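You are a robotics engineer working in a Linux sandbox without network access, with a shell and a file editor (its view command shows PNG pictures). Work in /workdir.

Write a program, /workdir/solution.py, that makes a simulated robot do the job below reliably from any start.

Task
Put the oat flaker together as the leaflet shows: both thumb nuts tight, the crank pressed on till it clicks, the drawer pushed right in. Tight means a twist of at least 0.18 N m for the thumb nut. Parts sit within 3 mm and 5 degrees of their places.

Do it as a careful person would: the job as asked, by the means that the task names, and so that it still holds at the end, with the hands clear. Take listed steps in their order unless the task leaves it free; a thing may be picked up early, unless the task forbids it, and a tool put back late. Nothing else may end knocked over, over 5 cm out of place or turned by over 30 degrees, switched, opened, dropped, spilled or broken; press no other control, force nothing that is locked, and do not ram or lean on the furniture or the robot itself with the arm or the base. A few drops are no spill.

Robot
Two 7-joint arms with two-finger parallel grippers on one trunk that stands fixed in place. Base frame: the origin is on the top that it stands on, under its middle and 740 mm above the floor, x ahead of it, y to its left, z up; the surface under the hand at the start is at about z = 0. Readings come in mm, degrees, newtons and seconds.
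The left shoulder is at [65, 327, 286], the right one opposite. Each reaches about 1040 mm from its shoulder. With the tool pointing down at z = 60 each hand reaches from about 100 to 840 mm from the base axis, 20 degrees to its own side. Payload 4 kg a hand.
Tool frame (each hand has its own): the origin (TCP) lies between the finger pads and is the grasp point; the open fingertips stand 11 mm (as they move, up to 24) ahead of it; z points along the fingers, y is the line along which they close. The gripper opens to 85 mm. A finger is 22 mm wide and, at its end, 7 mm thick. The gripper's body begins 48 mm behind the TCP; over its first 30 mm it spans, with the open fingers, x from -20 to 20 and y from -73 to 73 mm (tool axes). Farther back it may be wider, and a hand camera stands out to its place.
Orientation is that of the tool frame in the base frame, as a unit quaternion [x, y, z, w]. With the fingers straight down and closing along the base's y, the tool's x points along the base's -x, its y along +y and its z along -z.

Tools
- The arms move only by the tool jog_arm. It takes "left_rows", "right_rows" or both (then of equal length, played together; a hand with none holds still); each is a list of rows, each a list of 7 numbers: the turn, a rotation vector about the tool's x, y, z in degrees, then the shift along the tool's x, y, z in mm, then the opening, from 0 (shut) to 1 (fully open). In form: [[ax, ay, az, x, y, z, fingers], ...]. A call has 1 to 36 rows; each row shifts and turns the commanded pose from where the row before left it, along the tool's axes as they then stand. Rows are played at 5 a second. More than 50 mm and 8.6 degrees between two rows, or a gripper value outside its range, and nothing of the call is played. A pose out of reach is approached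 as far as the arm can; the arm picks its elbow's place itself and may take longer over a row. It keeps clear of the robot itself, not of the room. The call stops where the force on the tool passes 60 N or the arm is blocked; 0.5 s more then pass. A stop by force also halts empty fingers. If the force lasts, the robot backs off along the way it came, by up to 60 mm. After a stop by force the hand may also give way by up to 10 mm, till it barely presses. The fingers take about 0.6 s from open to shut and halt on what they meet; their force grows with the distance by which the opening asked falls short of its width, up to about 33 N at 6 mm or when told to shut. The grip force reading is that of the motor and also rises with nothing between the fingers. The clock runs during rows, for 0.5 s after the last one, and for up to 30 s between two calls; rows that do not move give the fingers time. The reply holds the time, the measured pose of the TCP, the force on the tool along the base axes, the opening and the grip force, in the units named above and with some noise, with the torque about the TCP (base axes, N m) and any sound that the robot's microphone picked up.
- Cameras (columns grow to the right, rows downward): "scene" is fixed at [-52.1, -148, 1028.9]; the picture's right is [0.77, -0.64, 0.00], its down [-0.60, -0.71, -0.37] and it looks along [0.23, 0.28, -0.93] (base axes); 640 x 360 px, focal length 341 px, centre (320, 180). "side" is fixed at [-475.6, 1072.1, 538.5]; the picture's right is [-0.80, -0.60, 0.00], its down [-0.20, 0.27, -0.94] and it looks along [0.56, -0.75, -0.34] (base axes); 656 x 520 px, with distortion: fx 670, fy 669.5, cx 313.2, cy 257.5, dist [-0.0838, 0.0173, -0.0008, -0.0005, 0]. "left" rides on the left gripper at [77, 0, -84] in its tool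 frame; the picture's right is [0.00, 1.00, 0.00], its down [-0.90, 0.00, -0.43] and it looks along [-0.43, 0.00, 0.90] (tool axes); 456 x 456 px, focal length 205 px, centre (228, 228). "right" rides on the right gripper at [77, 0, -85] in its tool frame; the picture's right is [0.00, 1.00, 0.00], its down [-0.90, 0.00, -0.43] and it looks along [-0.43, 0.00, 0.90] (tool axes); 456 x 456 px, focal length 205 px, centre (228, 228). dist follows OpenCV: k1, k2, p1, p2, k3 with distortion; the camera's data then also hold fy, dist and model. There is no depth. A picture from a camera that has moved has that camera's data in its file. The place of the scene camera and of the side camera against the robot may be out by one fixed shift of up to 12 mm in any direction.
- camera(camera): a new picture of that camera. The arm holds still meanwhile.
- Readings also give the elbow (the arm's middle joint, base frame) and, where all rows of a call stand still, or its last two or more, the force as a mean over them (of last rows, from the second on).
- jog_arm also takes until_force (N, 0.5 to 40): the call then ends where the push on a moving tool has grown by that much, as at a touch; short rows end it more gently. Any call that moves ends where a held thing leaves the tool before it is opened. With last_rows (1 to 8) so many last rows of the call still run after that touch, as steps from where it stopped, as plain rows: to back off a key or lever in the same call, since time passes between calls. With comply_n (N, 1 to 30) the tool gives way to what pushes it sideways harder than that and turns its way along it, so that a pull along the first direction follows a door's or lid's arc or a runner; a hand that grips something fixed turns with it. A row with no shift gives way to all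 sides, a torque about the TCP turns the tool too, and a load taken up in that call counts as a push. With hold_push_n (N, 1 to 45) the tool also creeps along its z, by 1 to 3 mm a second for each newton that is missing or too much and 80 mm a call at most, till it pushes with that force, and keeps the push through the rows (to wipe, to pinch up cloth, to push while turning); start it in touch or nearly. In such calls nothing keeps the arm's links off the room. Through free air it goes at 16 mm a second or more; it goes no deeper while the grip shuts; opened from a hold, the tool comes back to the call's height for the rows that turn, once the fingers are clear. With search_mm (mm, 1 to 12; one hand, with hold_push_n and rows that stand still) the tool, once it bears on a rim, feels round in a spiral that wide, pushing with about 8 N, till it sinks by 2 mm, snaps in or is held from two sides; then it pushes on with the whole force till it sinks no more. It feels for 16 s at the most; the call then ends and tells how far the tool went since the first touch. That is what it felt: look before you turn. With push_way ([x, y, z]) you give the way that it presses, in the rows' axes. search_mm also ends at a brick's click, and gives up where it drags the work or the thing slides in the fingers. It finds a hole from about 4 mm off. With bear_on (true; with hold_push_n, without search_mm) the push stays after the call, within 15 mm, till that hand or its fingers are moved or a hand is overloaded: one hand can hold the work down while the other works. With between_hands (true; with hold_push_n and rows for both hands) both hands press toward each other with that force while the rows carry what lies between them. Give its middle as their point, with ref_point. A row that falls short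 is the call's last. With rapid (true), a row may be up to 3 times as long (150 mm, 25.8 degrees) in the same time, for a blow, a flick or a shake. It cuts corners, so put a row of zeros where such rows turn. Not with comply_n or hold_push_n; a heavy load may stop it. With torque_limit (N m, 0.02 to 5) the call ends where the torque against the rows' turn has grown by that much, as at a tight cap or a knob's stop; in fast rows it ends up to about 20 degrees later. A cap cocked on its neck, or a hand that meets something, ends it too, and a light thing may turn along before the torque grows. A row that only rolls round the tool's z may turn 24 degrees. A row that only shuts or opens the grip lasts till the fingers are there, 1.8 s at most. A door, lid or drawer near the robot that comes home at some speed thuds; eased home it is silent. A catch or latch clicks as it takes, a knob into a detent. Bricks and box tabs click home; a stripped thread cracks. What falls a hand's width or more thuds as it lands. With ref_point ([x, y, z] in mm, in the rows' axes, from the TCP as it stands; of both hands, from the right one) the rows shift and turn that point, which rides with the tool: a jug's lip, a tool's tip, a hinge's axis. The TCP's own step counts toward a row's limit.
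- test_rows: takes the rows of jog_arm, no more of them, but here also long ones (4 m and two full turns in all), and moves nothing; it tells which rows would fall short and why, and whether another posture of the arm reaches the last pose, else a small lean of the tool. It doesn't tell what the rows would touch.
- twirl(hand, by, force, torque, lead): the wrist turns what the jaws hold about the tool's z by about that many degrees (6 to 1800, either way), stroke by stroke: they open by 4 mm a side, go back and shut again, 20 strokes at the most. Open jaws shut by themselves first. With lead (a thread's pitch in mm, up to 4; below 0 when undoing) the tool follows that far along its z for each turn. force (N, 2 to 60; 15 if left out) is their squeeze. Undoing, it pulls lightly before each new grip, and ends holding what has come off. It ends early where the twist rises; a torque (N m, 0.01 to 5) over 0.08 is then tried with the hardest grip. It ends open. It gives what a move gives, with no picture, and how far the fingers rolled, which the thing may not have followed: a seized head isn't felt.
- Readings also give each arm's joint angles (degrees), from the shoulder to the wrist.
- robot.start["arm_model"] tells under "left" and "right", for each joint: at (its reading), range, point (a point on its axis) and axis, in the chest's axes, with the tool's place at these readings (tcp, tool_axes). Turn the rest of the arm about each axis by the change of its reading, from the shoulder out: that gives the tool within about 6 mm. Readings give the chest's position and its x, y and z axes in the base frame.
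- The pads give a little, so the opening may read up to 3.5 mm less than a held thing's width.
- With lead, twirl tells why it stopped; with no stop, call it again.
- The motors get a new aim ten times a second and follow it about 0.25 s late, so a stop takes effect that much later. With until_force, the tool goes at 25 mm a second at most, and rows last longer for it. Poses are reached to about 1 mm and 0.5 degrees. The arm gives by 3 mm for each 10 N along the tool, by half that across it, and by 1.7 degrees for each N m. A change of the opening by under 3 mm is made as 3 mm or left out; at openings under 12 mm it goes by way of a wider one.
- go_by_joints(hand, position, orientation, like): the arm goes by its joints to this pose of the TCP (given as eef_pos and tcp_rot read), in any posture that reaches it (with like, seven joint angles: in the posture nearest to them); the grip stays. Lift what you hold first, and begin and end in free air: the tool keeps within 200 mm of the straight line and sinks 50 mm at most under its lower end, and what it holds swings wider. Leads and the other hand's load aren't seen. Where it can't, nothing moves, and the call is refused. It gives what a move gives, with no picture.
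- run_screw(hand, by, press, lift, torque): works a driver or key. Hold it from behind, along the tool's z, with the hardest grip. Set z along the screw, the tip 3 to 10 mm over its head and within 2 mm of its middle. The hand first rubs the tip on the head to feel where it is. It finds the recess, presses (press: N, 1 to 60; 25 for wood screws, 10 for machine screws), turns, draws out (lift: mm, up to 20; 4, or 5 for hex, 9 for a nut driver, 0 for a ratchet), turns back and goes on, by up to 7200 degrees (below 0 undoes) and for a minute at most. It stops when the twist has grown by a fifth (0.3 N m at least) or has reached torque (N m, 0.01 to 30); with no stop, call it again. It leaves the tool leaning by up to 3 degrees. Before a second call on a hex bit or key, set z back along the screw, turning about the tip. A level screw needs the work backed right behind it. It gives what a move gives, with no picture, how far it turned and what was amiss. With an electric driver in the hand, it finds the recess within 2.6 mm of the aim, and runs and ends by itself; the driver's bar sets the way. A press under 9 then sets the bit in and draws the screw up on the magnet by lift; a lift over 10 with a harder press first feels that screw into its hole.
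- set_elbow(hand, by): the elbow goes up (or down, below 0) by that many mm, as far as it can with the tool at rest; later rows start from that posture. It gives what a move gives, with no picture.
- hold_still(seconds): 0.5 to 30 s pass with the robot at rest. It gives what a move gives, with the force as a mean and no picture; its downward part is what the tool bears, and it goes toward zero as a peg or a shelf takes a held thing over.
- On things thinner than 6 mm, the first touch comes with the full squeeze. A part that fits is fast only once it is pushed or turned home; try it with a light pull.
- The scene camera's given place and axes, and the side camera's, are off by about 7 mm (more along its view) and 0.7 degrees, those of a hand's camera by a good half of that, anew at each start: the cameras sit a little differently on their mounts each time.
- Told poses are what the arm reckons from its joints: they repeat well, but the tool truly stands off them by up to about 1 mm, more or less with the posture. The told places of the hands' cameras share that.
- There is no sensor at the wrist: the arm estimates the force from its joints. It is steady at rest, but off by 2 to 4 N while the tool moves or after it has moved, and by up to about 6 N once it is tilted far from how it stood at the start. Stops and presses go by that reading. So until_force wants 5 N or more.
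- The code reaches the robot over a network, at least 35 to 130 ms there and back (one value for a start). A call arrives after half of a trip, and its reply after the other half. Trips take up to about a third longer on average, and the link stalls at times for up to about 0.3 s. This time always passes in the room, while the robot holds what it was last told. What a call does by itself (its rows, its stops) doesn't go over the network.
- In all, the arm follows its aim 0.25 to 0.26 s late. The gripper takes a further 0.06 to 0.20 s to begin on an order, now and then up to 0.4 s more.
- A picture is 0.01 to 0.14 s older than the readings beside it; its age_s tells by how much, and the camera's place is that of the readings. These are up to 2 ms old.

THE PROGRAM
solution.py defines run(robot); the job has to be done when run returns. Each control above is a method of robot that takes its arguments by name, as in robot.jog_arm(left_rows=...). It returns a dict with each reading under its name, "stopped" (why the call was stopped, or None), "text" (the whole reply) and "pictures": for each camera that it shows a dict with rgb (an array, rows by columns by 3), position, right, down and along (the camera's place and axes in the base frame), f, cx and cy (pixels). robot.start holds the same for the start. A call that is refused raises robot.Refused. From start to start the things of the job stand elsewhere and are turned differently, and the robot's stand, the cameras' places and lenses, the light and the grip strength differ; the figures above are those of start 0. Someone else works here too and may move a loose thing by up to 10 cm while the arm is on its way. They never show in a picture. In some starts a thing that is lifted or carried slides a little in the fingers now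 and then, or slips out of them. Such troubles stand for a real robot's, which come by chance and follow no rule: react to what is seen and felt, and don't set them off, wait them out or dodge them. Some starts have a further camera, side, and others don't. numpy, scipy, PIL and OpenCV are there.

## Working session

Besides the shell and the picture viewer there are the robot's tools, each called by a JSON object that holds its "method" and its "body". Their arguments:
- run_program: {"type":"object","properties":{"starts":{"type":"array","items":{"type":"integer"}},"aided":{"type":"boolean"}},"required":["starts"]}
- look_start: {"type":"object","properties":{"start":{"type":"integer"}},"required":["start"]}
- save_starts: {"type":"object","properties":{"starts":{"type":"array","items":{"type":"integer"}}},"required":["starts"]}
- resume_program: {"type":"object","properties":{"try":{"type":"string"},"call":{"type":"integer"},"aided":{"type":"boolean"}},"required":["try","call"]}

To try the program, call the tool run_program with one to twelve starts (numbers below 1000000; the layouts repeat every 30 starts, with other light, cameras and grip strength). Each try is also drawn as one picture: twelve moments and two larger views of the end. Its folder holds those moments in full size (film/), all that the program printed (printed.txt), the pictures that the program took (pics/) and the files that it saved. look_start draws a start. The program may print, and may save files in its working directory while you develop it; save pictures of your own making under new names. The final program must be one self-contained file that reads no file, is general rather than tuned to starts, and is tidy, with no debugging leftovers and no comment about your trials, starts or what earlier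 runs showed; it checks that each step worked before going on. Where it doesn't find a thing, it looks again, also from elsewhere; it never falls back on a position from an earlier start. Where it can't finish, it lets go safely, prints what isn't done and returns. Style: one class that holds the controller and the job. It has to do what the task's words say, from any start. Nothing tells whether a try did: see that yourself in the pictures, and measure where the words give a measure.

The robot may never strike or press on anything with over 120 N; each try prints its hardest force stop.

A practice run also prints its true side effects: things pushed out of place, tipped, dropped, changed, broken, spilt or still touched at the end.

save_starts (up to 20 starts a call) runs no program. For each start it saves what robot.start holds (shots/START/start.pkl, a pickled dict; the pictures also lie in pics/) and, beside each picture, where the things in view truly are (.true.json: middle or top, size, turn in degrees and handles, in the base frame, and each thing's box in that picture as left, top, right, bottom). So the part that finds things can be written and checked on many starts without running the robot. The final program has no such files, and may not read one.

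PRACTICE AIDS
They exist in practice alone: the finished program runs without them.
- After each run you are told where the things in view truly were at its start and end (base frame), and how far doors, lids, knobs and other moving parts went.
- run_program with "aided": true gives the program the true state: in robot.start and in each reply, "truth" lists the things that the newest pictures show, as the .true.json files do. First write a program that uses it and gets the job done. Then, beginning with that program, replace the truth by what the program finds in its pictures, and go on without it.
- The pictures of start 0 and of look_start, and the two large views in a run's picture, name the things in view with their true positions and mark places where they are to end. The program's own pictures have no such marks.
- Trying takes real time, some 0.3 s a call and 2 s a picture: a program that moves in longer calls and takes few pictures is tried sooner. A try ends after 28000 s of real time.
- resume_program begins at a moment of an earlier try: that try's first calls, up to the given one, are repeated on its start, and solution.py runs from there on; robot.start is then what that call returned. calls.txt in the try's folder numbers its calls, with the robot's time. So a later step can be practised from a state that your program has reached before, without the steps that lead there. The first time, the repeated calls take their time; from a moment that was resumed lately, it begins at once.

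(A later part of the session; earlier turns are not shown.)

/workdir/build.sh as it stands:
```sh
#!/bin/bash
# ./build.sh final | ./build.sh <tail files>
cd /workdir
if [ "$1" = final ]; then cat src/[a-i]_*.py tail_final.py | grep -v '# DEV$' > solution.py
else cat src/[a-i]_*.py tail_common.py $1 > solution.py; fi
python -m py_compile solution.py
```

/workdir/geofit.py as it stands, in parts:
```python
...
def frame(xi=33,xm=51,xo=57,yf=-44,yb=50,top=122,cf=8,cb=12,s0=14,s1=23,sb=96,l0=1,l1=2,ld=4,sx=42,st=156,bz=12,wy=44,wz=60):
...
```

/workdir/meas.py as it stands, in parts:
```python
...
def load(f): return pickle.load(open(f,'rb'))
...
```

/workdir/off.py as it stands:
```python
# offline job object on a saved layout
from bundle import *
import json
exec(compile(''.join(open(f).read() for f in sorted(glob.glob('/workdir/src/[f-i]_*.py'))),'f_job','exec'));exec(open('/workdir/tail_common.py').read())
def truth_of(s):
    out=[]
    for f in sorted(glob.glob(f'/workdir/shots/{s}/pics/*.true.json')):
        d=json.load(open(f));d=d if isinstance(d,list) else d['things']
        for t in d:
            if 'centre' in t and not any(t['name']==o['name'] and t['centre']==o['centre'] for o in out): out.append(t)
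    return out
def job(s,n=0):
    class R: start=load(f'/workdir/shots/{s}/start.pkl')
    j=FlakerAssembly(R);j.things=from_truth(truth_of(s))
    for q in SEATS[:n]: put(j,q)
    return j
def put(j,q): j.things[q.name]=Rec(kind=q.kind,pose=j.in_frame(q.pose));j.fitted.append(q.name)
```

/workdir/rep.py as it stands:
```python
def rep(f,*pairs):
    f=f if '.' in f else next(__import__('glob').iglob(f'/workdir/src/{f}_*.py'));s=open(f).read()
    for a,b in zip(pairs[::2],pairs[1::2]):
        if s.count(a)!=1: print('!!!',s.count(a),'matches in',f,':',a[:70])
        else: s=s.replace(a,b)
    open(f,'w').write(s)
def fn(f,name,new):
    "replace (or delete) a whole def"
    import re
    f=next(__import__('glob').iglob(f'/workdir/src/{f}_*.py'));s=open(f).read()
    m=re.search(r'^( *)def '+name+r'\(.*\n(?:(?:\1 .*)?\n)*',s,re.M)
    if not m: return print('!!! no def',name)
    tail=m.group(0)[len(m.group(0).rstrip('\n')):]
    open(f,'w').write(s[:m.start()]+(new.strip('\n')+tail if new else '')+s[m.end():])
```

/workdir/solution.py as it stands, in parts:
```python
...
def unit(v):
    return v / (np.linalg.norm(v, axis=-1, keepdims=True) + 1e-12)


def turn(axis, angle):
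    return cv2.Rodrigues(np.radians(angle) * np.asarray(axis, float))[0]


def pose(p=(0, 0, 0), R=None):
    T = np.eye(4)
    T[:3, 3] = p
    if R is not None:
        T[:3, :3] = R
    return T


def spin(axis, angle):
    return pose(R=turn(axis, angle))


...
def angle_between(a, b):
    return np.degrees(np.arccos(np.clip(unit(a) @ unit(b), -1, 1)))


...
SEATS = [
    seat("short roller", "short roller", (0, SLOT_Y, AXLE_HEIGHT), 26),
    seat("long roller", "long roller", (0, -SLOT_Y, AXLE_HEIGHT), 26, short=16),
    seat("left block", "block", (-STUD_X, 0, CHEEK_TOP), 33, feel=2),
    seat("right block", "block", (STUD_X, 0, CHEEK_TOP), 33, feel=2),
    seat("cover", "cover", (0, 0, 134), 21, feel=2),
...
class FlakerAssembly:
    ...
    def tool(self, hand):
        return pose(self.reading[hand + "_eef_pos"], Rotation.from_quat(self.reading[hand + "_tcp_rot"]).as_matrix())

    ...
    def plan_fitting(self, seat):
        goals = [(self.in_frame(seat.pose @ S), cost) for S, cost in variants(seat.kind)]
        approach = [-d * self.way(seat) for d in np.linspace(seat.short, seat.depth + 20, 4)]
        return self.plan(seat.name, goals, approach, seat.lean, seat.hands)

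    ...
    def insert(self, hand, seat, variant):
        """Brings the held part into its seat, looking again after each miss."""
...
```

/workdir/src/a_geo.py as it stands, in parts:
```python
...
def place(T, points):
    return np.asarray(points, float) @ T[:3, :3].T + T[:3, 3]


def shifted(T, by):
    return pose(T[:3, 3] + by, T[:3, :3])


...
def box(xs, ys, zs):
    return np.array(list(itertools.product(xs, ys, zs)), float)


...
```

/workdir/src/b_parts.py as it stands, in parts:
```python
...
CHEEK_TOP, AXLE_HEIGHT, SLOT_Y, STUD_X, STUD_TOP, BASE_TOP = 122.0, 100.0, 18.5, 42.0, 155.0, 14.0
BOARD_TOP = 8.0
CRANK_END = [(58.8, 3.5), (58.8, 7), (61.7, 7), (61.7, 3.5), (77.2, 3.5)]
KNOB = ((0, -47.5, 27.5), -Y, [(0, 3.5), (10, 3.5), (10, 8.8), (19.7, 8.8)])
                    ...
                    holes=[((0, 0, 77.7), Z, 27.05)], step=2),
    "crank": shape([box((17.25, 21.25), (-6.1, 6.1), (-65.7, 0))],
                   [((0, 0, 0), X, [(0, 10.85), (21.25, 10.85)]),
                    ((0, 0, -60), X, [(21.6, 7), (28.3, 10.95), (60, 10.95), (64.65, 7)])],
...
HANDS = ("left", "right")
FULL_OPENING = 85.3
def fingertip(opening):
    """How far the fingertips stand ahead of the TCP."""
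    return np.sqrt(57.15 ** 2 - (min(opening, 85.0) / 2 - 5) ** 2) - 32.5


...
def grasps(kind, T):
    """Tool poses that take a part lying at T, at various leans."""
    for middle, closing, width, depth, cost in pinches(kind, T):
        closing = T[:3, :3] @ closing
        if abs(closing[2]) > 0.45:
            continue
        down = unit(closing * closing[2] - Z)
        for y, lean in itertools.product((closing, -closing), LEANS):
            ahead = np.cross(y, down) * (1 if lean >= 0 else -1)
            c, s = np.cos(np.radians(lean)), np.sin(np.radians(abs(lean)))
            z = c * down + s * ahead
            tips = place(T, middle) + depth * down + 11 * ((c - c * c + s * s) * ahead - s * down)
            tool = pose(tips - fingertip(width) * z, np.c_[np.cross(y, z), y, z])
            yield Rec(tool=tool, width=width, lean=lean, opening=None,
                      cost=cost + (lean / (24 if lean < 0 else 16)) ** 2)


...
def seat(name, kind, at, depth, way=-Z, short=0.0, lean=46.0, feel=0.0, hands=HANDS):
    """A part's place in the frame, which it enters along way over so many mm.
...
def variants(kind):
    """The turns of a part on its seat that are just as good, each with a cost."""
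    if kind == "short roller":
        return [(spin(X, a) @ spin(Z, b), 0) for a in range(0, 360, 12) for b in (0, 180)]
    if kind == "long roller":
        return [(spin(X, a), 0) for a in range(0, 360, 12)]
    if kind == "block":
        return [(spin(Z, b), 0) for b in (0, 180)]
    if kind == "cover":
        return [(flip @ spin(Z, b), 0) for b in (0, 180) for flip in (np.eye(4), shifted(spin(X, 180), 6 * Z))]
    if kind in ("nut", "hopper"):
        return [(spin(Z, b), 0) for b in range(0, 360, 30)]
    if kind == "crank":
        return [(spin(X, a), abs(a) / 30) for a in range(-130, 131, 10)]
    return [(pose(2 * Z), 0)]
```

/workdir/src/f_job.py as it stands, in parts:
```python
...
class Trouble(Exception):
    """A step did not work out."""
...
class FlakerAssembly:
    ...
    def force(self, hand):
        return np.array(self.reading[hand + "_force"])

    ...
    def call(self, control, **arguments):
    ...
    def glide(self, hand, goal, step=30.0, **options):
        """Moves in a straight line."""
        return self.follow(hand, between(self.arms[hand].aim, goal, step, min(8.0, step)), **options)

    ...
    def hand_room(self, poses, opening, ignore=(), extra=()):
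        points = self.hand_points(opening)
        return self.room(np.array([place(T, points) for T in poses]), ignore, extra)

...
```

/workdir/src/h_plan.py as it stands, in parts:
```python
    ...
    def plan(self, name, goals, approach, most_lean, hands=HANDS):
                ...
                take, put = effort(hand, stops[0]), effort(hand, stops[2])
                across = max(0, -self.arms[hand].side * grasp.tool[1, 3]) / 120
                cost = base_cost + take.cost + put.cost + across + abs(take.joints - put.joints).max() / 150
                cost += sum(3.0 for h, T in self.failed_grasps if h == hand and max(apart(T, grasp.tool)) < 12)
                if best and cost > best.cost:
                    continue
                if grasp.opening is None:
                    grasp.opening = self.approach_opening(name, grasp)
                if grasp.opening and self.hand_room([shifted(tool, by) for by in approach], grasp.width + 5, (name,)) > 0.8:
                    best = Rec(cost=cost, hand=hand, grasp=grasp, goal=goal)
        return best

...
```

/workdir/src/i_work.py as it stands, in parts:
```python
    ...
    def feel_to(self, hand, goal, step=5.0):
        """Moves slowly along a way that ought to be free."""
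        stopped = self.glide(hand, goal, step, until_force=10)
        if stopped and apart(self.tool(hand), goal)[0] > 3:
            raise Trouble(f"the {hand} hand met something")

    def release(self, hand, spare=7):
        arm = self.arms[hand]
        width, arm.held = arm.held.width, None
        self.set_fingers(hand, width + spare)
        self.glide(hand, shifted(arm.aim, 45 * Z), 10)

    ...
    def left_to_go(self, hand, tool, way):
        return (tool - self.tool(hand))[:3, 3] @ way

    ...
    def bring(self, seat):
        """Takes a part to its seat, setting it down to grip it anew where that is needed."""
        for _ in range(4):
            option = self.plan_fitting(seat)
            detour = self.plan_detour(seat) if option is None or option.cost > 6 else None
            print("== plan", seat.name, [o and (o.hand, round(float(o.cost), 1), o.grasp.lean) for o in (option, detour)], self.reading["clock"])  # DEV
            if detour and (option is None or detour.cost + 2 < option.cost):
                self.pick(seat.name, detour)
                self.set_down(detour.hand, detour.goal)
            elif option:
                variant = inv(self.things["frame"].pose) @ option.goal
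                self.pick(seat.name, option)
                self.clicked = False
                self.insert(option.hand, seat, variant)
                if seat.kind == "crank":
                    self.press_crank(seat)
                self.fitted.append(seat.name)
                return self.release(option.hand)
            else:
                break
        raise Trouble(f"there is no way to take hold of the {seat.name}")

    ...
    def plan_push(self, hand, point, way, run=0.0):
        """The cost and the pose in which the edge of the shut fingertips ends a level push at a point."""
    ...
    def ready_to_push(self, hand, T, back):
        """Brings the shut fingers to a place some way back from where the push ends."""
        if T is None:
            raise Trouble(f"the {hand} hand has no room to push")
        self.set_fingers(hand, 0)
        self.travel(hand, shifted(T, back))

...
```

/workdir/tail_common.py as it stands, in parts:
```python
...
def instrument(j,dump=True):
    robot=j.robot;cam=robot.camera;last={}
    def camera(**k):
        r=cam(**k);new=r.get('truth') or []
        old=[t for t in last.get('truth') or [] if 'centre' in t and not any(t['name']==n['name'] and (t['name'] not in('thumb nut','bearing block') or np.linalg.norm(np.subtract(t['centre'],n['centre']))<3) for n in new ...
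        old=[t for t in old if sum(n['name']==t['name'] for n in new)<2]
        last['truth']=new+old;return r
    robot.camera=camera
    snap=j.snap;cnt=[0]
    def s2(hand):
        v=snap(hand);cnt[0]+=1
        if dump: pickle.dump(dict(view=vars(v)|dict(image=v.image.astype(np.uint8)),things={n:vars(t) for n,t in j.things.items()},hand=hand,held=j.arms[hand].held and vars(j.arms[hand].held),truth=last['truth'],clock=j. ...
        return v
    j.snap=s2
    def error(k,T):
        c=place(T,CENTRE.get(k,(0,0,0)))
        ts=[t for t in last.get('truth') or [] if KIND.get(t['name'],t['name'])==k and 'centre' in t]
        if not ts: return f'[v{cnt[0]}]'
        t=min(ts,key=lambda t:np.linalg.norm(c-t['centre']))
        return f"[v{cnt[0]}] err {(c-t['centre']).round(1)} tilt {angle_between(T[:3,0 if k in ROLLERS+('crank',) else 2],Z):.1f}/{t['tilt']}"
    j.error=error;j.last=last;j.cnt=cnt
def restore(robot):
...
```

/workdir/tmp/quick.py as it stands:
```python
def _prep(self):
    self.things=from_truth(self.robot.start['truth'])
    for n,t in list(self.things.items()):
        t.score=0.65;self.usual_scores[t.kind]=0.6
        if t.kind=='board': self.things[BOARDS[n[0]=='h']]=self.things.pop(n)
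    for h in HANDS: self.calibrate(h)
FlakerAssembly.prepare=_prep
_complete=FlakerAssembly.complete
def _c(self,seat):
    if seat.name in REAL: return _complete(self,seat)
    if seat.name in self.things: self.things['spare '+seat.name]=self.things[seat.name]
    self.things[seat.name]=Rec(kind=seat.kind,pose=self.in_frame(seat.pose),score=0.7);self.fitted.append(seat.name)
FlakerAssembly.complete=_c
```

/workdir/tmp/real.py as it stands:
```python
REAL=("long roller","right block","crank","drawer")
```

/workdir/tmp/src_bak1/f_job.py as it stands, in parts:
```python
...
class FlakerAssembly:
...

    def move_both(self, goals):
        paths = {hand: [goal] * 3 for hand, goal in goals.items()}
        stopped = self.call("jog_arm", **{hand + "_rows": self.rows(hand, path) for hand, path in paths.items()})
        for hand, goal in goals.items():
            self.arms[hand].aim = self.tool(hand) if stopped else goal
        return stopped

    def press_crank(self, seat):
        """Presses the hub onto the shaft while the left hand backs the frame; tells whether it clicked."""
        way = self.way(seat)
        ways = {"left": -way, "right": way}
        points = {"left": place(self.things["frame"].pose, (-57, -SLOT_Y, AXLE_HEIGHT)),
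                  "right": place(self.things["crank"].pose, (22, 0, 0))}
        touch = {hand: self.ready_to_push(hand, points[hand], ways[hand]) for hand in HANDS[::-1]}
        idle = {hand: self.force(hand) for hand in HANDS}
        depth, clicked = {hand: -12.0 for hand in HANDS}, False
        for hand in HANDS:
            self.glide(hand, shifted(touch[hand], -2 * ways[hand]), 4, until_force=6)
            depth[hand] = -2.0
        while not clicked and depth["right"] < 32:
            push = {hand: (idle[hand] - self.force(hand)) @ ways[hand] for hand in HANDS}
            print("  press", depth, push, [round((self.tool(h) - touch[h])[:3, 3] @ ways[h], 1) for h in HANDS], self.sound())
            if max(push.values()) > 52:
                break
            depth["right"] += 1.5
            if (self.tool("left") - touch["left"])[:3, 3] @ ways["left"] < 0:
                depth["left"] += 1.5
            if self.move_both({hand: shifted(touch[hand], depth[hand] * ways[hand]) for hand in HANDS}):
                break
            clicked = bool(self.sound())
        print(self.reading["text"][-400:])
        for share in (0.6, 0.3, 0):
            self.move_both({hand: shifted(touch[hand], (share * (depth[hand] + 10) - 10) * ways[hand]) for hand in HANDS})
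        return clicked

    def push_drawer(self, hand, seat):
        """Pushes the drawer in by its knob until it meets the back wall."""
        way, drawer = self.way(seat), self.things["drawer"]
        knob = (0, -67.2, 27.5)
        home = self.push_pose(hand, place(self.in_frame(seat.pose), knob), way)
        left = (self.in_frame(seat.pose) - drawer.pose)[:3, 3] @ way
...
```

```bash
cd /workdir; for s in 8 21 11 25 26; do echo == $s; awk '/plan crank/{f=1} /Setback|plan drawer/{if(f)exit} f' runs/026_start$s/log.txt | grep -E "picked|insert|search|seat crank|press|sound" | awk '!/press/ || NR%2' | tr -s ' ' | cut -c1-135; done; echo; awk '/plan drawer/{f=1} f' runs/026_start25/log.txt | tr -s ' ' | cut -c1-200
```

```text
== 8
picked crank right lean 0 width 22.1 [-32.2 39.1 -41.5 130.1 56.4 30.6 25.4]
 insert left -1.0 off [ 0.38 1.12 -0.37] [-0.3 -6.4 1.5] False
 press 1.5 [ 1.45 0.89 -0.6 ] [0.01 0.27 0.18] [ 1.76 0.57 -0.27 0.03 -0.42 0.42] 22.1 -0.2 None
 press 4.5 [3.46 0.78 0.1 ] [-0.02 -0.01 0.39] [ 0.78 0.83 -0.57 -0.07 -0.62 0.76] 22.1 -0.3 None
 press 7.5 [7.31 0.78 0.29] [-0.01 0.06 0.57] [-0.26 1.29 -0.87 -0.09 -0.76 1.02] 22.1 -0.2 None
 press 10.5 [9.94 2.09 1.19] [-0.14 0.07 0.6 ] [-1.59 1.2 -0.97 -0.01 -0.86 0.87] 22.3 -0.1 None
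 press 13.5 [12.41 1.71 1.09] [-0.11 -0. 0.61] [-2.29 2.52 -1.37 0.08 -0.78 0.94] 22.8 -0.1 None
 press 16.5 [15.06 1.19 0.48] [ 0.15 -0.04 0.65] [-4.03 3.1 -1.66 0.13 -1.02 1.05] 22.8 2.2 None
 press 19.5 [18.45 2.79 1.18] [-0.01 0.01 0.57] [-5.18 3.48 -2.16 0.05 -1.11 0.89] 23.2 2.5 None
 press 22.5 [18.9 4.34 1.48] [-0.13 -0.09 0.54] [-7.14 3.89 -2.56 0.18 -1.47 0.6 ] 23.7 6.9 None
 press 25.5 [17.72 3.31 -1.02] [ 0.15 -0.03 0.56] [-10.69 3.83 -3.16 0.18 -1.46 0.76] 23.7 7.8 None
 press 28.5 [21.94 3.76 -0.32] [ 0.06 -0.06 0.65] [-10.97 3.98 -2.95 0.25 -1.7 0.86] 23.7 8.2 None
== 21
picked crank right lean 0 width 22.1 [ 1.3 30.9 -13.1 134. 25.1 17. 57.1]
 insert left -0.9 off [ 0.56 1.12 -0.84] [ 2. -3.6 -0.7] False
 press 1.5 [ 1.57 -0.71 -0.3 ] [0.04 0.27 0.3 ] [ 1.77 0.9 -0.84 -0.25 -0.25 0.54] 22.1 0.0 None
 press 4.5 [ 5.43 -0.15 -0.19] [0.09 0.21 0.58] [ 1.04 1.29 -0.64 -0.21 -0.48 0.82] 22.1 -0.0 None
 press 7.5 [ 7.15 -1.11 0.21] [0.13 0.18 0.7 ] [-0.51 1.69 -1.44 -0.3 -0.54 0.82] 22.4 -0.1 None
 press 10.5 [ 9.31 -0.32 -0.19] [0.28 0.2 0.82] [-2.08 1.99 -1.44 -0.23 -0.62 0.99] 22.7 0.0 None
 press 13.5 [14.47 -1.13 1.22] [0.12 0.06 0.65] [-2.69 2.45 -1.94 -0.53 -1. 0.95] 23.2 0.1 None
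 press 16.5 [15.98 -0.89 0.32] [-0.1 -0.07 0.74] [-4.04 3.21 -2.24 -0.36 -1.04 0.71] 23.7 3.4 None
 press 19.5 [17.96 -1.61 -0.27] [ 0.07 -0.25 0.9 ] [-5.3 3.54 -3.05 -0.4 -1.36 0.74] 23.7 4.5 None
 press 22.5 [20.1 -0.92 -0.27] [ 0.25 -0.13 1.05] [-7.62 4.13 -3.45 -0.26 -1.54 0.75] 23.7 5.9 None
 press 25.5 [17.54 1.18 -0.87] [-0.06 -0.05 0.81] [-11.55 4.11 -3.56 -0.26 -1.56 0.59] 23.7 6.6 None
 press 28.5 [17.49 0.58 -0.47] [0.03 0.01 0.66] [-15.36 3.74 -3.66 -0.15 -1.33 0.48] 23.2 6.6 None
== 11
picked crank right lean 0 width 22.1 [ -0.9 30.4 -14.1 136.7 28.4 15.5 52.9]
 insert left -0.3 off [0.41 0.34 1.22] [ 2.4 -6.1 -0.4] False
 press 1.5 [ 1.05 -0.51 0.4 ] [-0.13 0.26 0.15] [-0.46 0.45 -0.5 -0.1 -0.22 0.27] 22.1 -0.1 None
 press 4.5 [ 5.34 -0.85 -0.5 ] [-0.05 0.17 0.39] [-1.15 0.52 -0.5 -0.12 -0.5 0.71] 22.1 -0.3 None
 press 7.5 [ 9.4 -1.47 1. ] [0. 0.24 0.55] [-2.1 1.12 -0.9 -0.29 -0.62 1.04] 22.1 -0.0 None
 press 10.5 [11.69 -0.7 1.6 ] [-0.03 0.17 0.71] [-3.09 1.22 -1.1 -0.29 -0.61 1.2 ] 22.1 -0.0 None
 press 13.5 [14.11 -1.56 0.9 ] [0.01 0.06 0.84] [-4.27 1.44 -1.6 -0.39 -0.99 1.4 ] 22.4 -0.1 None
 press 16.5 [17.4 -1.9 1.2] [0.09 0.21 0.77] [-5.83 1.91 -1.8 -0.39 -1.01 1.24] 22.4 3.2 None
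 press 19.5 [19.83 -1.74 1.8 ] [0.13 0.15 0.84] [-6.79 2.41 -2.3 -0.4 -1.33 1.27] 22.7 4.5 None
 sound ['heard: snap'] snap
 press 21.0 [19.44 -1.61 0.7 ] [0.24 0.16 0.57] [-9.14 2.95 -3. -0.24 -1.36 1.02] 22.1 8.9 None
 seat crank [0.39 0.12 0.36] 0.73 930 [v37] err [ 0.2 0.5 -0. ] tilt 90.2/90
== 25
picked crank right lean 0 width 21.6 [ -1.9 35. -18.4 127.1 16.3 31.8 65.3]
 insert left -1.2 off [-0.58 1.1 -0.8 ] [ 1.8 -4.2 0.5] False
 press 1.5 [ 2.23 -0.03 1.3 ] [0.05 0.02 0.14] [ 1.47 0.01 -1.1 -0.11 -0.42 0.71] 21.6 0.0 None
 press 4.5 [ 6.1 -0.07 2.21] [0.06 0.13 0.32] [ 1. 0.2 -1.2 -0.21 -0.63 0.9 ] 21.6 0.1 None
 press 7.5 [ 8.34 -0.61 1.61] [ 0.17 -0. 0.53] [ 0.25 0.55 -1.4 -0.25 -0.93 1.18] 21.6 -0.1 None
 press 10.5 [11.14 -0.34 2.81] [ 0.1 -0.09 0.74] [-0.96 1.09 -1.61 -0.19 -1.14 1.53] 22.1 0.1 None
 sound ['heard: snap'] snap
 press 12.0 [11.41 1.54 0.9 ] [ 0.11 -0.06 0.41] [-1.48 2.11 -2.01 -0.01 -1.09 0.62] 21.6 1.6 None
 seat crank [-1.4 0.44 0.52] 0.66 919 [v33] err [ 0. -0.4 -0.5] tilt 89.9/90
== 26
picked crank right lean 0 width 22.0 [ -7.5 34.9 -15.1 122.6 20.6 24.5 70.2]
 insert left -1.1 off [ 0.99 0.96 -0.16] [-1.3 -3.3 0.6] False
 press 1.5 [2.63 0.12 1.1 ] [0.24 0.01 0.47] [ 1.3 0.56 -0.45 -0.48 -0.04 0.86] 22.0 -0.1 None
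 press 4.5 [6.08 0.2 1.1 ] [ 0.2 -0.12 0.69] [ 0.38 1.09 -0.75 -0.44 -0.32 1.17] 22.0 -0.1 None
 sound ['heard: snap'] snap
 seat crank [ 0.53 -0.11 0.89] 0.65 967 [v33] err [ 0.2 0.4 -1.1] tilt 90.2/90

== plan drawer [('right', 4.2, -30), None] 195.4
 lying drawer [-0.21 -0.27 -0.13 -0.24 -0.07 -0.07] 0.71 of 0.65 [v35] err [-0.2 -0.2 -0.2] tilt 0.2/0
picked drawer right lean -30 width 62.1 [ 37.6 42. -37. 137.7 46.8 50.3 -23.5]
 held [-1.43 0.19 -0.11 -0.25 -0.16 -0.2 ] 0.74 313 [v36] err [ 0.2 0.4 -0.3] tilt 0.5/1
 held [-0.18 0.14 0.23 -0.08 -0.03 0.02] 0.73 313 [v37] err [0.4 0.7 0.1] tilt 0.6/1
 insert left 53.0 off [-51.86 -10.99 -0.49] [-0.7 3. -2.9] False
 frame [0.23 0.62 0.37 0.05 0.14 0.05] 0.75 1050 [v41] err [ 0.5 -0.6 0.2] tilt 0.2/0
 seat drawer [-1.96 53.31 0.04] 0.71 1287 [v41] err [ 1.1 -0.8 0. ] tilt 0.4/0
 drawer None 3.5952615622563258 [ 0.8 0. -2.2]
 drawer stopped in row 7 (right hand): the force on the tool changed by as much as was asked; the commanded pose now lies on the row's line, as far along as the tool got 1.2161019641403255 [-1.8 0. -2
 frame [ 0.09 -0.16 -0.29 0.04 -0.03 -0.02] 0.76 1144 [v45] err [ 0.5 -0.8 -0.1] tilt 0.2/0
 seat drawer [-1. 0.12 -0.24] 0.65 730 [v45] err [ 1.2 -0.4 0.2] tilt 0.3/0
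The oat flaker is assembled.
```

```bash
cd /workdir && python ov.py tmp/a.png 4 1.4 c=30,100,310,330 raw runs/026_start8/v02[79].pkl runs/026_start8/v03[26].pkl runs/026_start21/v02[79].pkl runs/026_start21/v03[26].pkl
```

```text
(no output)
```

View /workdir/tmp/a.png

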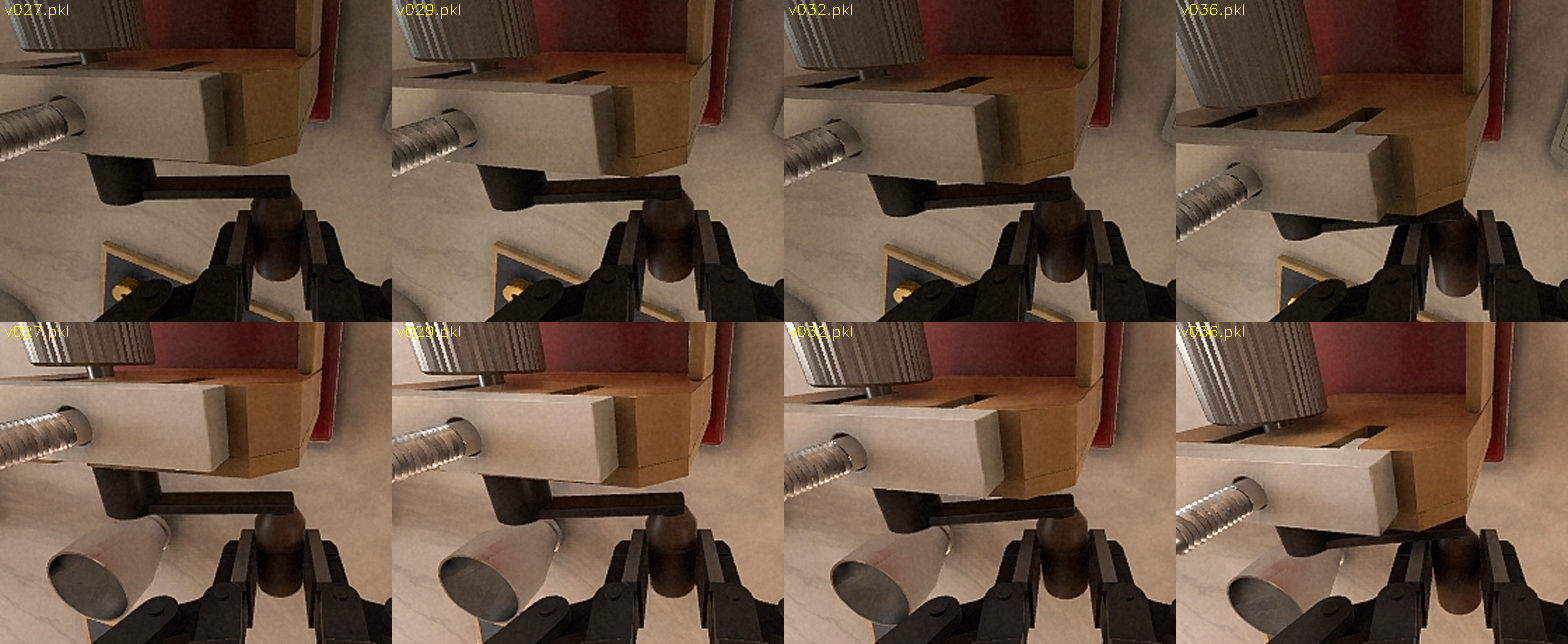

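```bash
cd /workdir
sed -i 's/def s2(hand):/def s2(hand,**k):/; s/v=snap(hand);/v=snap(hand,**k);/' tail_common.py
cat > tmp/q.py <<'E'
import sys;sys.path.insert(0,'/workdir')
from off import *
for r in (3,8,11,23):
    prev=None
    for f in sorted(glob.glob(f'runs/025_start{r}/v*.pkl'))[60:]:
        d=load(f);h=(d['held'] or {}).get('name')=='crank'
        if prev and not h:
            T=inv(prev['things']['frame']['pose'])@prev['view']['tool']@prev['held']['grip']
            t=[t for t in d['truth'] if t['name']=='flaker crank'][0]
            print(r,f[-8:-4],'angle',round(angle_between(T[:3,2],Z)),'after z',t['centre'][2],end=' | ')
        prev=d if h else None
print()
_v=variants
def variants(k): return [(spin(X,a),(a/15)**2) for a in range(-60,61,4)] if k=='crank' else _v(k)
_p=pinches
def pinches(kind,T):
    if kind!='crank': return _p(kind,T)
    return [((44,0,-60),turn(X,a)@unit(np.cross(X,T[2,:3])),22,dp,0) for a,dp in((0,7),(12,6),(-12,6),(20,3.5),(-20,3.5))]
q=SEATS[8];q.lean=70
for s in range(30):
    j=job(s,8);o=j.plan_fitting(q)
    if not o: print(s,None);continue
    t=o.goal@o.grasp.relative;F=j.things['frame'].pose[:3,:3]
    print(s,'cost %.1f lean %d resid %.0f seat lean %.0f'%(o.cost,o.grasp.lean,angle_between(o.goal[:3,2],Z),angle_between(t[:3,2],-Z)),'roll %.0f'%np.degrees(np.arcsin(o.grasp.tool[2,1])),'z',t[:3,2]@F,'cam',(t[:3,0]@F)[0].round(1))
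E
python tmp/q.py
```

```text
3 v067 angle 70 after z 19.0 | 3 v079 angle 80 after z 11.0 | 3 v103 angle 70 after z 67.0 | 8 v068 angle 80 after z 17.0 | 8 v103 angle 70 after z 11.0 | 11 v070 angle 80 after z 13.0 | 11 v082 angle 90 after z 19.0 | 11 v108 angle 90 after z 11.0 | 11 v120 angle 80 after z 11.0 | 23 v085 angle 70 after z 11.0 | 23 v099 angle 80 after z 11.0 | 23 v111 angle 80 after z 20.0 | 23 v156 angle 70 after z 11.0 | 23 v164 angle 80 after z 11.0 | 23 v176 angle 80 after z 67.0 | 
0 cost 3.9 lean -10 resid 80 seat lean 14 roll 0 z [ 0.17 -0.17 -0.97] cam -1.0
1 cost 4.0 lean -10 resid 70 seat lean 22 roll -0 z [-0.17 -0.34 -0.93] cam 1.0
2 cost 3.1 lean 0 resid 70 seat lean 20 roll 0 z [-0.   -0.34 -0.94] cam -1.0
3 cost 3.1 lean 0 resid 80 seat lean 10 roll 0 z [-0.   -0.17 -0.98] cam -1.0
4 cost 3.5 lean 0 resid 70 seat lean 20 roll -0 z [ 0.   -0.34 -0.94] cam -1.0
5 cost 3.1 lean 0 resid 70 seat lean 20 roll -0 z [-0.   -0.34 -0.94] cam -1.0
6 cost 3.1 lean 0 resid 70 seat lean 20 roll -0 z [-0.   -0.34 -0.94] cam -1.0
7 cost 3.1 lean 0 resid 70 seat lean 20 roll 0 z [-0.   -0.34 -0.94] cam -1.0
8 cost 3.1 lean 0 resid 80 seat lean 10 roll 0 z [-0.   -0.17 -0.98] cam -1.0
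9 cost 3.2 lean 0 resid 70 seat lean 20 roll 0 z [ 0.   -0.34 -0.94] cam -1.0
10 cost 3.2 lean 0 resid 70 seat lean 20 roll 0 z [ 0.   -0.34 -0.94] cam -1.0
11 cost 3.6 lean 0 resid 80 seat lean 10 roll 0 z [-0.   -0.17 -0.98] cam -1.0
12 cost 3.1 lean 0 resid 80 seat lean 10 roll -0 z [-0.   -0.17 -0.98] cam -1.0
13 cost 3.8 lean 0 resid 80 seat lean 10 roll -0 z [ 0.   -0.17 -0.98] cam -1.0
14 cost 3.6 lean 0 resid 70 seat lean 20 roll 0 z [-0.   -0.34 -0.94] cam -1.0
15 cost 3.9 lean 0 resid 80 seat lean 10 roll -0 z [-0.   -0.17 -0.98] cam -1.0
16 cost 3.1 lean 0 resid 70 seat lean 20 roll 0 z [ 0.   -0.34 -0.94] cam -1.0
17 cost 3.1 lean 0 resid 80 seat lean 10 roll -0 z [-0.   -0.17 -0.98] cam -1.0
18 cost 4.1 lean -10 resid 70 seat lean 22 roll 0 z [-0.17 -0.34 -0.93] cam 1.0
19 cost 3.1 lean 0 resid 70 seat lean 20 roll 0 z [-0.   -0.34 -0.94] cam -1.0
20 cost 3.3 lean 0 resid 80 seat lean 10 roll -0 z [-0.   -0.17 -0.98] cam -1.0
21 cost 3.3 lean 0 resid 80 seat lean 10 roll 0 z [-0.   -0.17 -0.98] cam -1.0
22 cost 3.8 lean -10 resid 70 seat lean 22 roll -0 z [-0.17 -0.34 -0.93] cam 1.0
23 cost 3.1 lean 0 resid 70 seat lean 20 roll -0 z [-0.   -0.34 -0.94] cam -1.0
24 cost 3.4 lean 0 resid 80 seat lean 10 roll 0 z [-0.   -0.17 -0.98] cam -1.0
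25 cost 3.9 lean 0 resid 90 seat lean 12 roll -12 z [ 0.   -0.21 -0.98] cam -1.0
26 cost 3.1 lean 0 resid 70 seat lean 20 roll -0 z [-0.   -0.34 -0.94] cam -1.0
27 cost 4.8 lean -20 resid 80 seat lean 22 roll 0 z [ 0.34 -0.16 -0.93] cam -0.9
28 cost 3.1 lean 0 resid 70 seat lean 20 roll 0 z [-0.   -0.34 -0.94] cam 1.0
29 cost 3.1 lean 0 resid 80 seat lean 10 roll -0 z [-0.   -0.17 -0.98] cam -1.0
```

```bash
cd /workdir && python - <<'E'
s=open('tmp/q.py').read()
s=s[:s.index('for r in (3')]+s[s.index('_v=variants'):]
s=s.replace("q=SEATS[8]","import off,dev;off.variants=variants;dev.pinches=pinches\nq=SEATS[8]")
open('tmp/q.py','w').write(s)
E
python tmp/q.py
```

```text
0 cost 10.4 lean -10 resid 24 seat lean 66 roll -0 z [-0.17 -0.9  -0.4 ] cam 1.0
1 cost 8.5 lean -30 resid 16 seat lean 66 roll -12 z [-0.5  -0.76 -0.41] cam 0.9
2 cost 7.9 lean -20 resid 16 seat lean 64 roll -12 z [-0.34 -0.83 -0.44] cam 0.9
3 cost 7.5 lean -10 resid 24 seat lean 55 roll -12 z [-0.17 -0.8  -0.58] cam 1.0
4 cost 8.5 lean -10 resid 24 seat lean 66 roll 0 z [-0.17 -0.9  -0.4 ] cam 1.0
5 cost 7.6 lean -20 resid 16 seat lean 64 roll -12 z [-0.34 -0.83 -0.44] cam 0.9
6 cost 6.3 lean 0 resid 16 seat lean 62 roll 12 z [ 0.   -0.88 -0.47] cam -1.0
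7 cost 6.6 lean -10 resid 20 seat lean 59 roll -12 z [-0.17 -0.84 -0.52] cam 1.0
8 cost 9.9 lean -20 resid 20 seat lean 60 roll -12 z [-0.34 -0.8  -0.5 ] cam 0.9
9 cost 8.2 lean 0 resid 24 seat lean 66 roll -0 z [ 0.   -0.91 -0.41] cam 1.0
10 cost 8.1 lean -20 resid 16 seat lean 64 roll -12 z [-0.34 -0.83 -0.44] cam 0.9
11 cost 9.7 lean -20 resid 24 seat lean 68 roll -0 z [-0.34 -0.86 -0.38] cam 0.9
12 cost 8.4 lean -10 resid 24 seat lean 66 roll 0 z [-0.17 -0.9  -0.4 ] cam 1.0
13 cost 9.6 lean -30 resid 16 seat lean 66 roll -12 z [-0.5  -0.76 -0.41] cam 0.9
14 cost 8.4 lean -10 resid 24 seat lean 66 roll -0 z [-0.17 -0.9  -0.4 ] cam 1.0
15 cost 9.7 lean -20 resid 24 seat lean 68 roll 0 z [-0.34 -0.86 -0.38] cam 0.9
16 cost 7.2 lean -10 resid 16 seat lean 62 roll -12 z [-0.17 -0.87 -0.46] cam 1.0
17 cost 7.7 lean -20 resid 20 seat lean 60 roll -12 z [-0.34 -0.8  -0.5 ] cam 0.9
18 cost 8.7 lean -30 resid 16 seat lean 66 roll -12 z [-0.5  -0.76 -0.41] cam 0.9
19 cost 6.5 lean -10 resid 16 seat lean 62 roll -12 z [-0.17 -0.87 -0.46] cam 1.0
20 cost 13.4 lean -36 resid 28 seat lean 68 roll 0 z [-0.59 -0.71 -0.38] cam 0.8
21 cost 10.8 lean -30 resid 24 seat lean 69 roll -0 z [-0.5  -0.79 -0.35] cam 0.9
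22 cost 8.7 lean -30 resid 16 seat lean 66 roll -12 z [-0.5  -0.76 -0.41] cam 0.9
23 cost 7.3 lean -10 resid 16 seat lean 62 roll -12 z [-0.17 -0.87 -0.46] cam 1.0
24 cost 8.9 lean -10 resid 24 seat lean 66 roll -0 z [-0.17 -0.9  -0.4 ] cam 1.0
25 cost 12.9 lean -45 resid 12 seat lean 68 roll -20 z [-0.71 -0.6  -0.37] cam 0.7
26 cost 6.5 lean 0 resid 16 seat lean 62 roll 12 z [ 0.   -0.88 -0.47] cam -1.0
27 cost 11.9 lean -20 resid 40 seat lean 42 roll 12 z [ 0.34 -0.58 -0.74] cam -0.9
28 cost 7.3 lean -10 resid 16 seat lean 62 roll -12 z [-0.17 -0.87 -0.46] cam 1.0
29 cost 8.0 lean -20 resid 16 seat lean 64 roll -12 z [-0.34 -0.83 -0.44] cam 0.9
```

```bash
cd /workdir && python - <<'E'
from rep import *
rep('b','''            yield Rec(tool=tool, width=width, lean=lean, opening=None,
                      cost=cost + (lean / (24 if lean < 0 else 16)) ** 2)
''','''            hub_out_of_sight = kind == "crank" and tool[:3, 0] @ T[:3, 0] > 0
            yield Rec(tool=tool, width=width, lean=lean, opening=None,
                      cost=cost + (lean / (24 if lean < 0 else 16)) ** 2 + 8 * hub_out_of_sight)


def thumbing(crank, tool):
    """The tool pose, turned like the given one, in which one wide-open fingertip bears on the end of the hub."""
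    hub = place(inv(tool) @ crank, (HUB_LENGTH, 0, 0))
    edge = (11 * np.sign(hub[0]), (FULL_OPENING / 2 + 3.5) * np.sign(hub[1]), fingertip(FULL_OPENING) - 4)
    return tool @ pose(hub - edge)
''','BOARD_TOP = 8.0\n','BOARD_TOP, HUB_LENGTH = 8.0, 21.25\n','box((17.25, 21.25),','box((17.25, HUB_LENGTH),','(21.25, 10.85)','(HUB_LENGTH, 10.85)',
'[(spin(X, a), abs(a) / 30) for a in range(-130, 131, 10)]','[(spin(X, a), (a / 30) ** 2 - 2.5) for a in range(-70, 71, 5)]')
rep('h','''                if grasp.opening and self.hand_room(''','''                if thing.kind == "crank" and len(hands) == 1 and self.hand_room([thumbing(goal, tool)], FULL_OPENING, (name,)) < 4:
                    continue
                if grasp.opening and self.hand_room(''')
fn('i','press_crank','''
    def move_both(self, goals):
        """Commands poses that the hands are to strain toward rather than reach."""
        stopped = self.call("jog_arm", **{hand + "_rows": self.rows(hand, [goal] * 3) for hand, goal in goals.items()})
        for hand, goal in goals.items():
            self.arms[hand].aim = self.tool(hand) if stopped else goal
        return stopped

    def press_crank(self, seat):
        """Lets go of the slipped-on crank and presses its hub till it clicks, while the left hand backs the frame."""
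        arm, way = self.arms["right"], self.way(seat)
        ways, touch = {"left": -way, "right": way}, {}
        backing = self.plan_push("left", place(self.things["frame"].pose, (-57, -SLOT_Y, AXLE_HEIGHT)), -way)[1]
        if backing is not None:
            self.ready_to_push("left", backing, 12 * way)
            self.feel_to("left", shifted(backing, 2 * way), 3)
            self.glide("left", shifted(backing, -2 * way), 1, until_force=5)
            touch["left"] = self.arms["left"].aim
        touch["right"] = thumbing(arm.aim @ arm.held.grip, arm.aim)
        clear = shifted(touch["right"], -10 * way)
        arm.held, arm.opening = None, 34
        rows = self.rows("right", [arm.aim])
        arm.opening = FULL_OPENING
        self.call("jog_arm", right_rows=rows + self.rows("right", [clear] * 2))
        arm.aim = clear
        self.probe()  # DEV
        idle = {hand: Rec(force=self.force(hand), tool=self.tool(hand)) for hand in HANDS}
        depth = {"left": 0.0, "right": -6.0}
        while not self.clicked and depth["right"] < 32 and (idle["right"].force - self.force("right")) @ way < 48:
            depth["right"] += 2
            if self.left_to_go("left", idle["left"].tool, -way) > 0.3:
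                depth["left"] += 2
            if self.move_both({hand: shifted(touch[hand], depth[hand] * ways[hand]) for hand in touch}):
                break
            print("  press", np.array([[depth[h], (idle[h].force - self.force(h)) @ ways[h], -self.left_to_go(h, touch[h], ways[h])] for h in touch]).ravel())  # DEV
            if self.left_to_go("right", touch["right"], way) < -10:
                break
        for share in (0.7, 0.35, 0):
            self.move_both({hand: shifted(touch[hand], (share * (depth[hand] + 12) - 12) * ways[hand]) for hand in touch})
        if not self.clicked:
            raise Trouble("the crank did not click")
''')
rep('i','''                if seat.kind == "crank":
                    self.press_crank(seat)
                self.fitted.append(seat.name)
                return self.release(option.hand)
''','''                if seat.kind == "crank":
                    self.press_crank(seat)
                else:
                    self.release(option.hand)
                return self.fitted.append(seat.name)
''')
rep('tail_common.py',"    j.error=error;","""    def probe():
        s2('right');F=inv(j.things['frame'].pose)
        print('PROBE',[(place(F,t['centre']).round(1).tolist(),t['tilt']) for t in last['truth'] if t['name']=='flaker crank'])
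    j.probe=probe
    j.error=error;""")
E
echo 'REAL=("long roller","right block","crank")
_fp=FlakerAssembly.fit_part
def _f(self,seat):
    if self.setbacks>1: raise SystemExit
    return _fp(self,seat)
FlakerAssembly.fit_part=_f' > tmp/real.py
./build.sh "tmp/quick.py tmp/real.py tail_dev.py"
cat > tmp/q.py <<'E'
import sys;sys.path.insert(0,'/workdir')
from off import *
q=SEATS[8]
for s in range(30):
    j=job(s,8);o=j.plan_fitting(q)
    if not o: print(s,None,end=' | ');continue
    t=o.goal@o.grasp.relative;F=j.things['frame'].pose[:3,:3]
    print(s,'c%.1f l%d res%.0f/%.0f'%(o.cost,o.grasp.lean,angle_between(o.goal[:3,2],Z),angle_between(t[:3,2],-Z)),end=' | ')
E
python tmp/q.py
```

```text
0 c3.5 l-10 res55/36 | 1 c3.4 l10 res45/46 | 2 c2.5 l0 res45/45 | 3 c2.6 l0 res50/40 | 4 c2.9 l0 res45/45 | 5 c2.5 l0 res45/45 | 6 c2.5 l0 res45/45 | 7 c2.5 l0 res45/45 | 8 c2.7 l0 res55/35 | 9 c2.6 l0 res45/45 | 10 c2.5 l0 res45/45 | 11 c3.1 l0 res50/40 | 12 c2.5 l0 res45/45 | 13 c3.5 l0 res55/35 | 14 c2.9 l0 res45/45 | 15 c3.5 l0 res55/35 | 16 c2.5 l0 res45/45 | 17 c2.7 l0 res55/35 | 18 c3.4 l10 res45/46 | 19 c2.5 l0 res45/45 | 20 c4.4 l10 res65/27 | 21 c3.2 l0 res60/30 | 22 c3.3 l10 res45/46 | 23 c2.4 l0 res45/45 | 24 c2.9 l0 res45/45 | 25 c4.4 l0 res60/30 | 26 c2.5 l0 res45/45 | 27 None | 28 c2.5 l0 res45/45 | 29 c2.5 l0 res45/45 | 
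```

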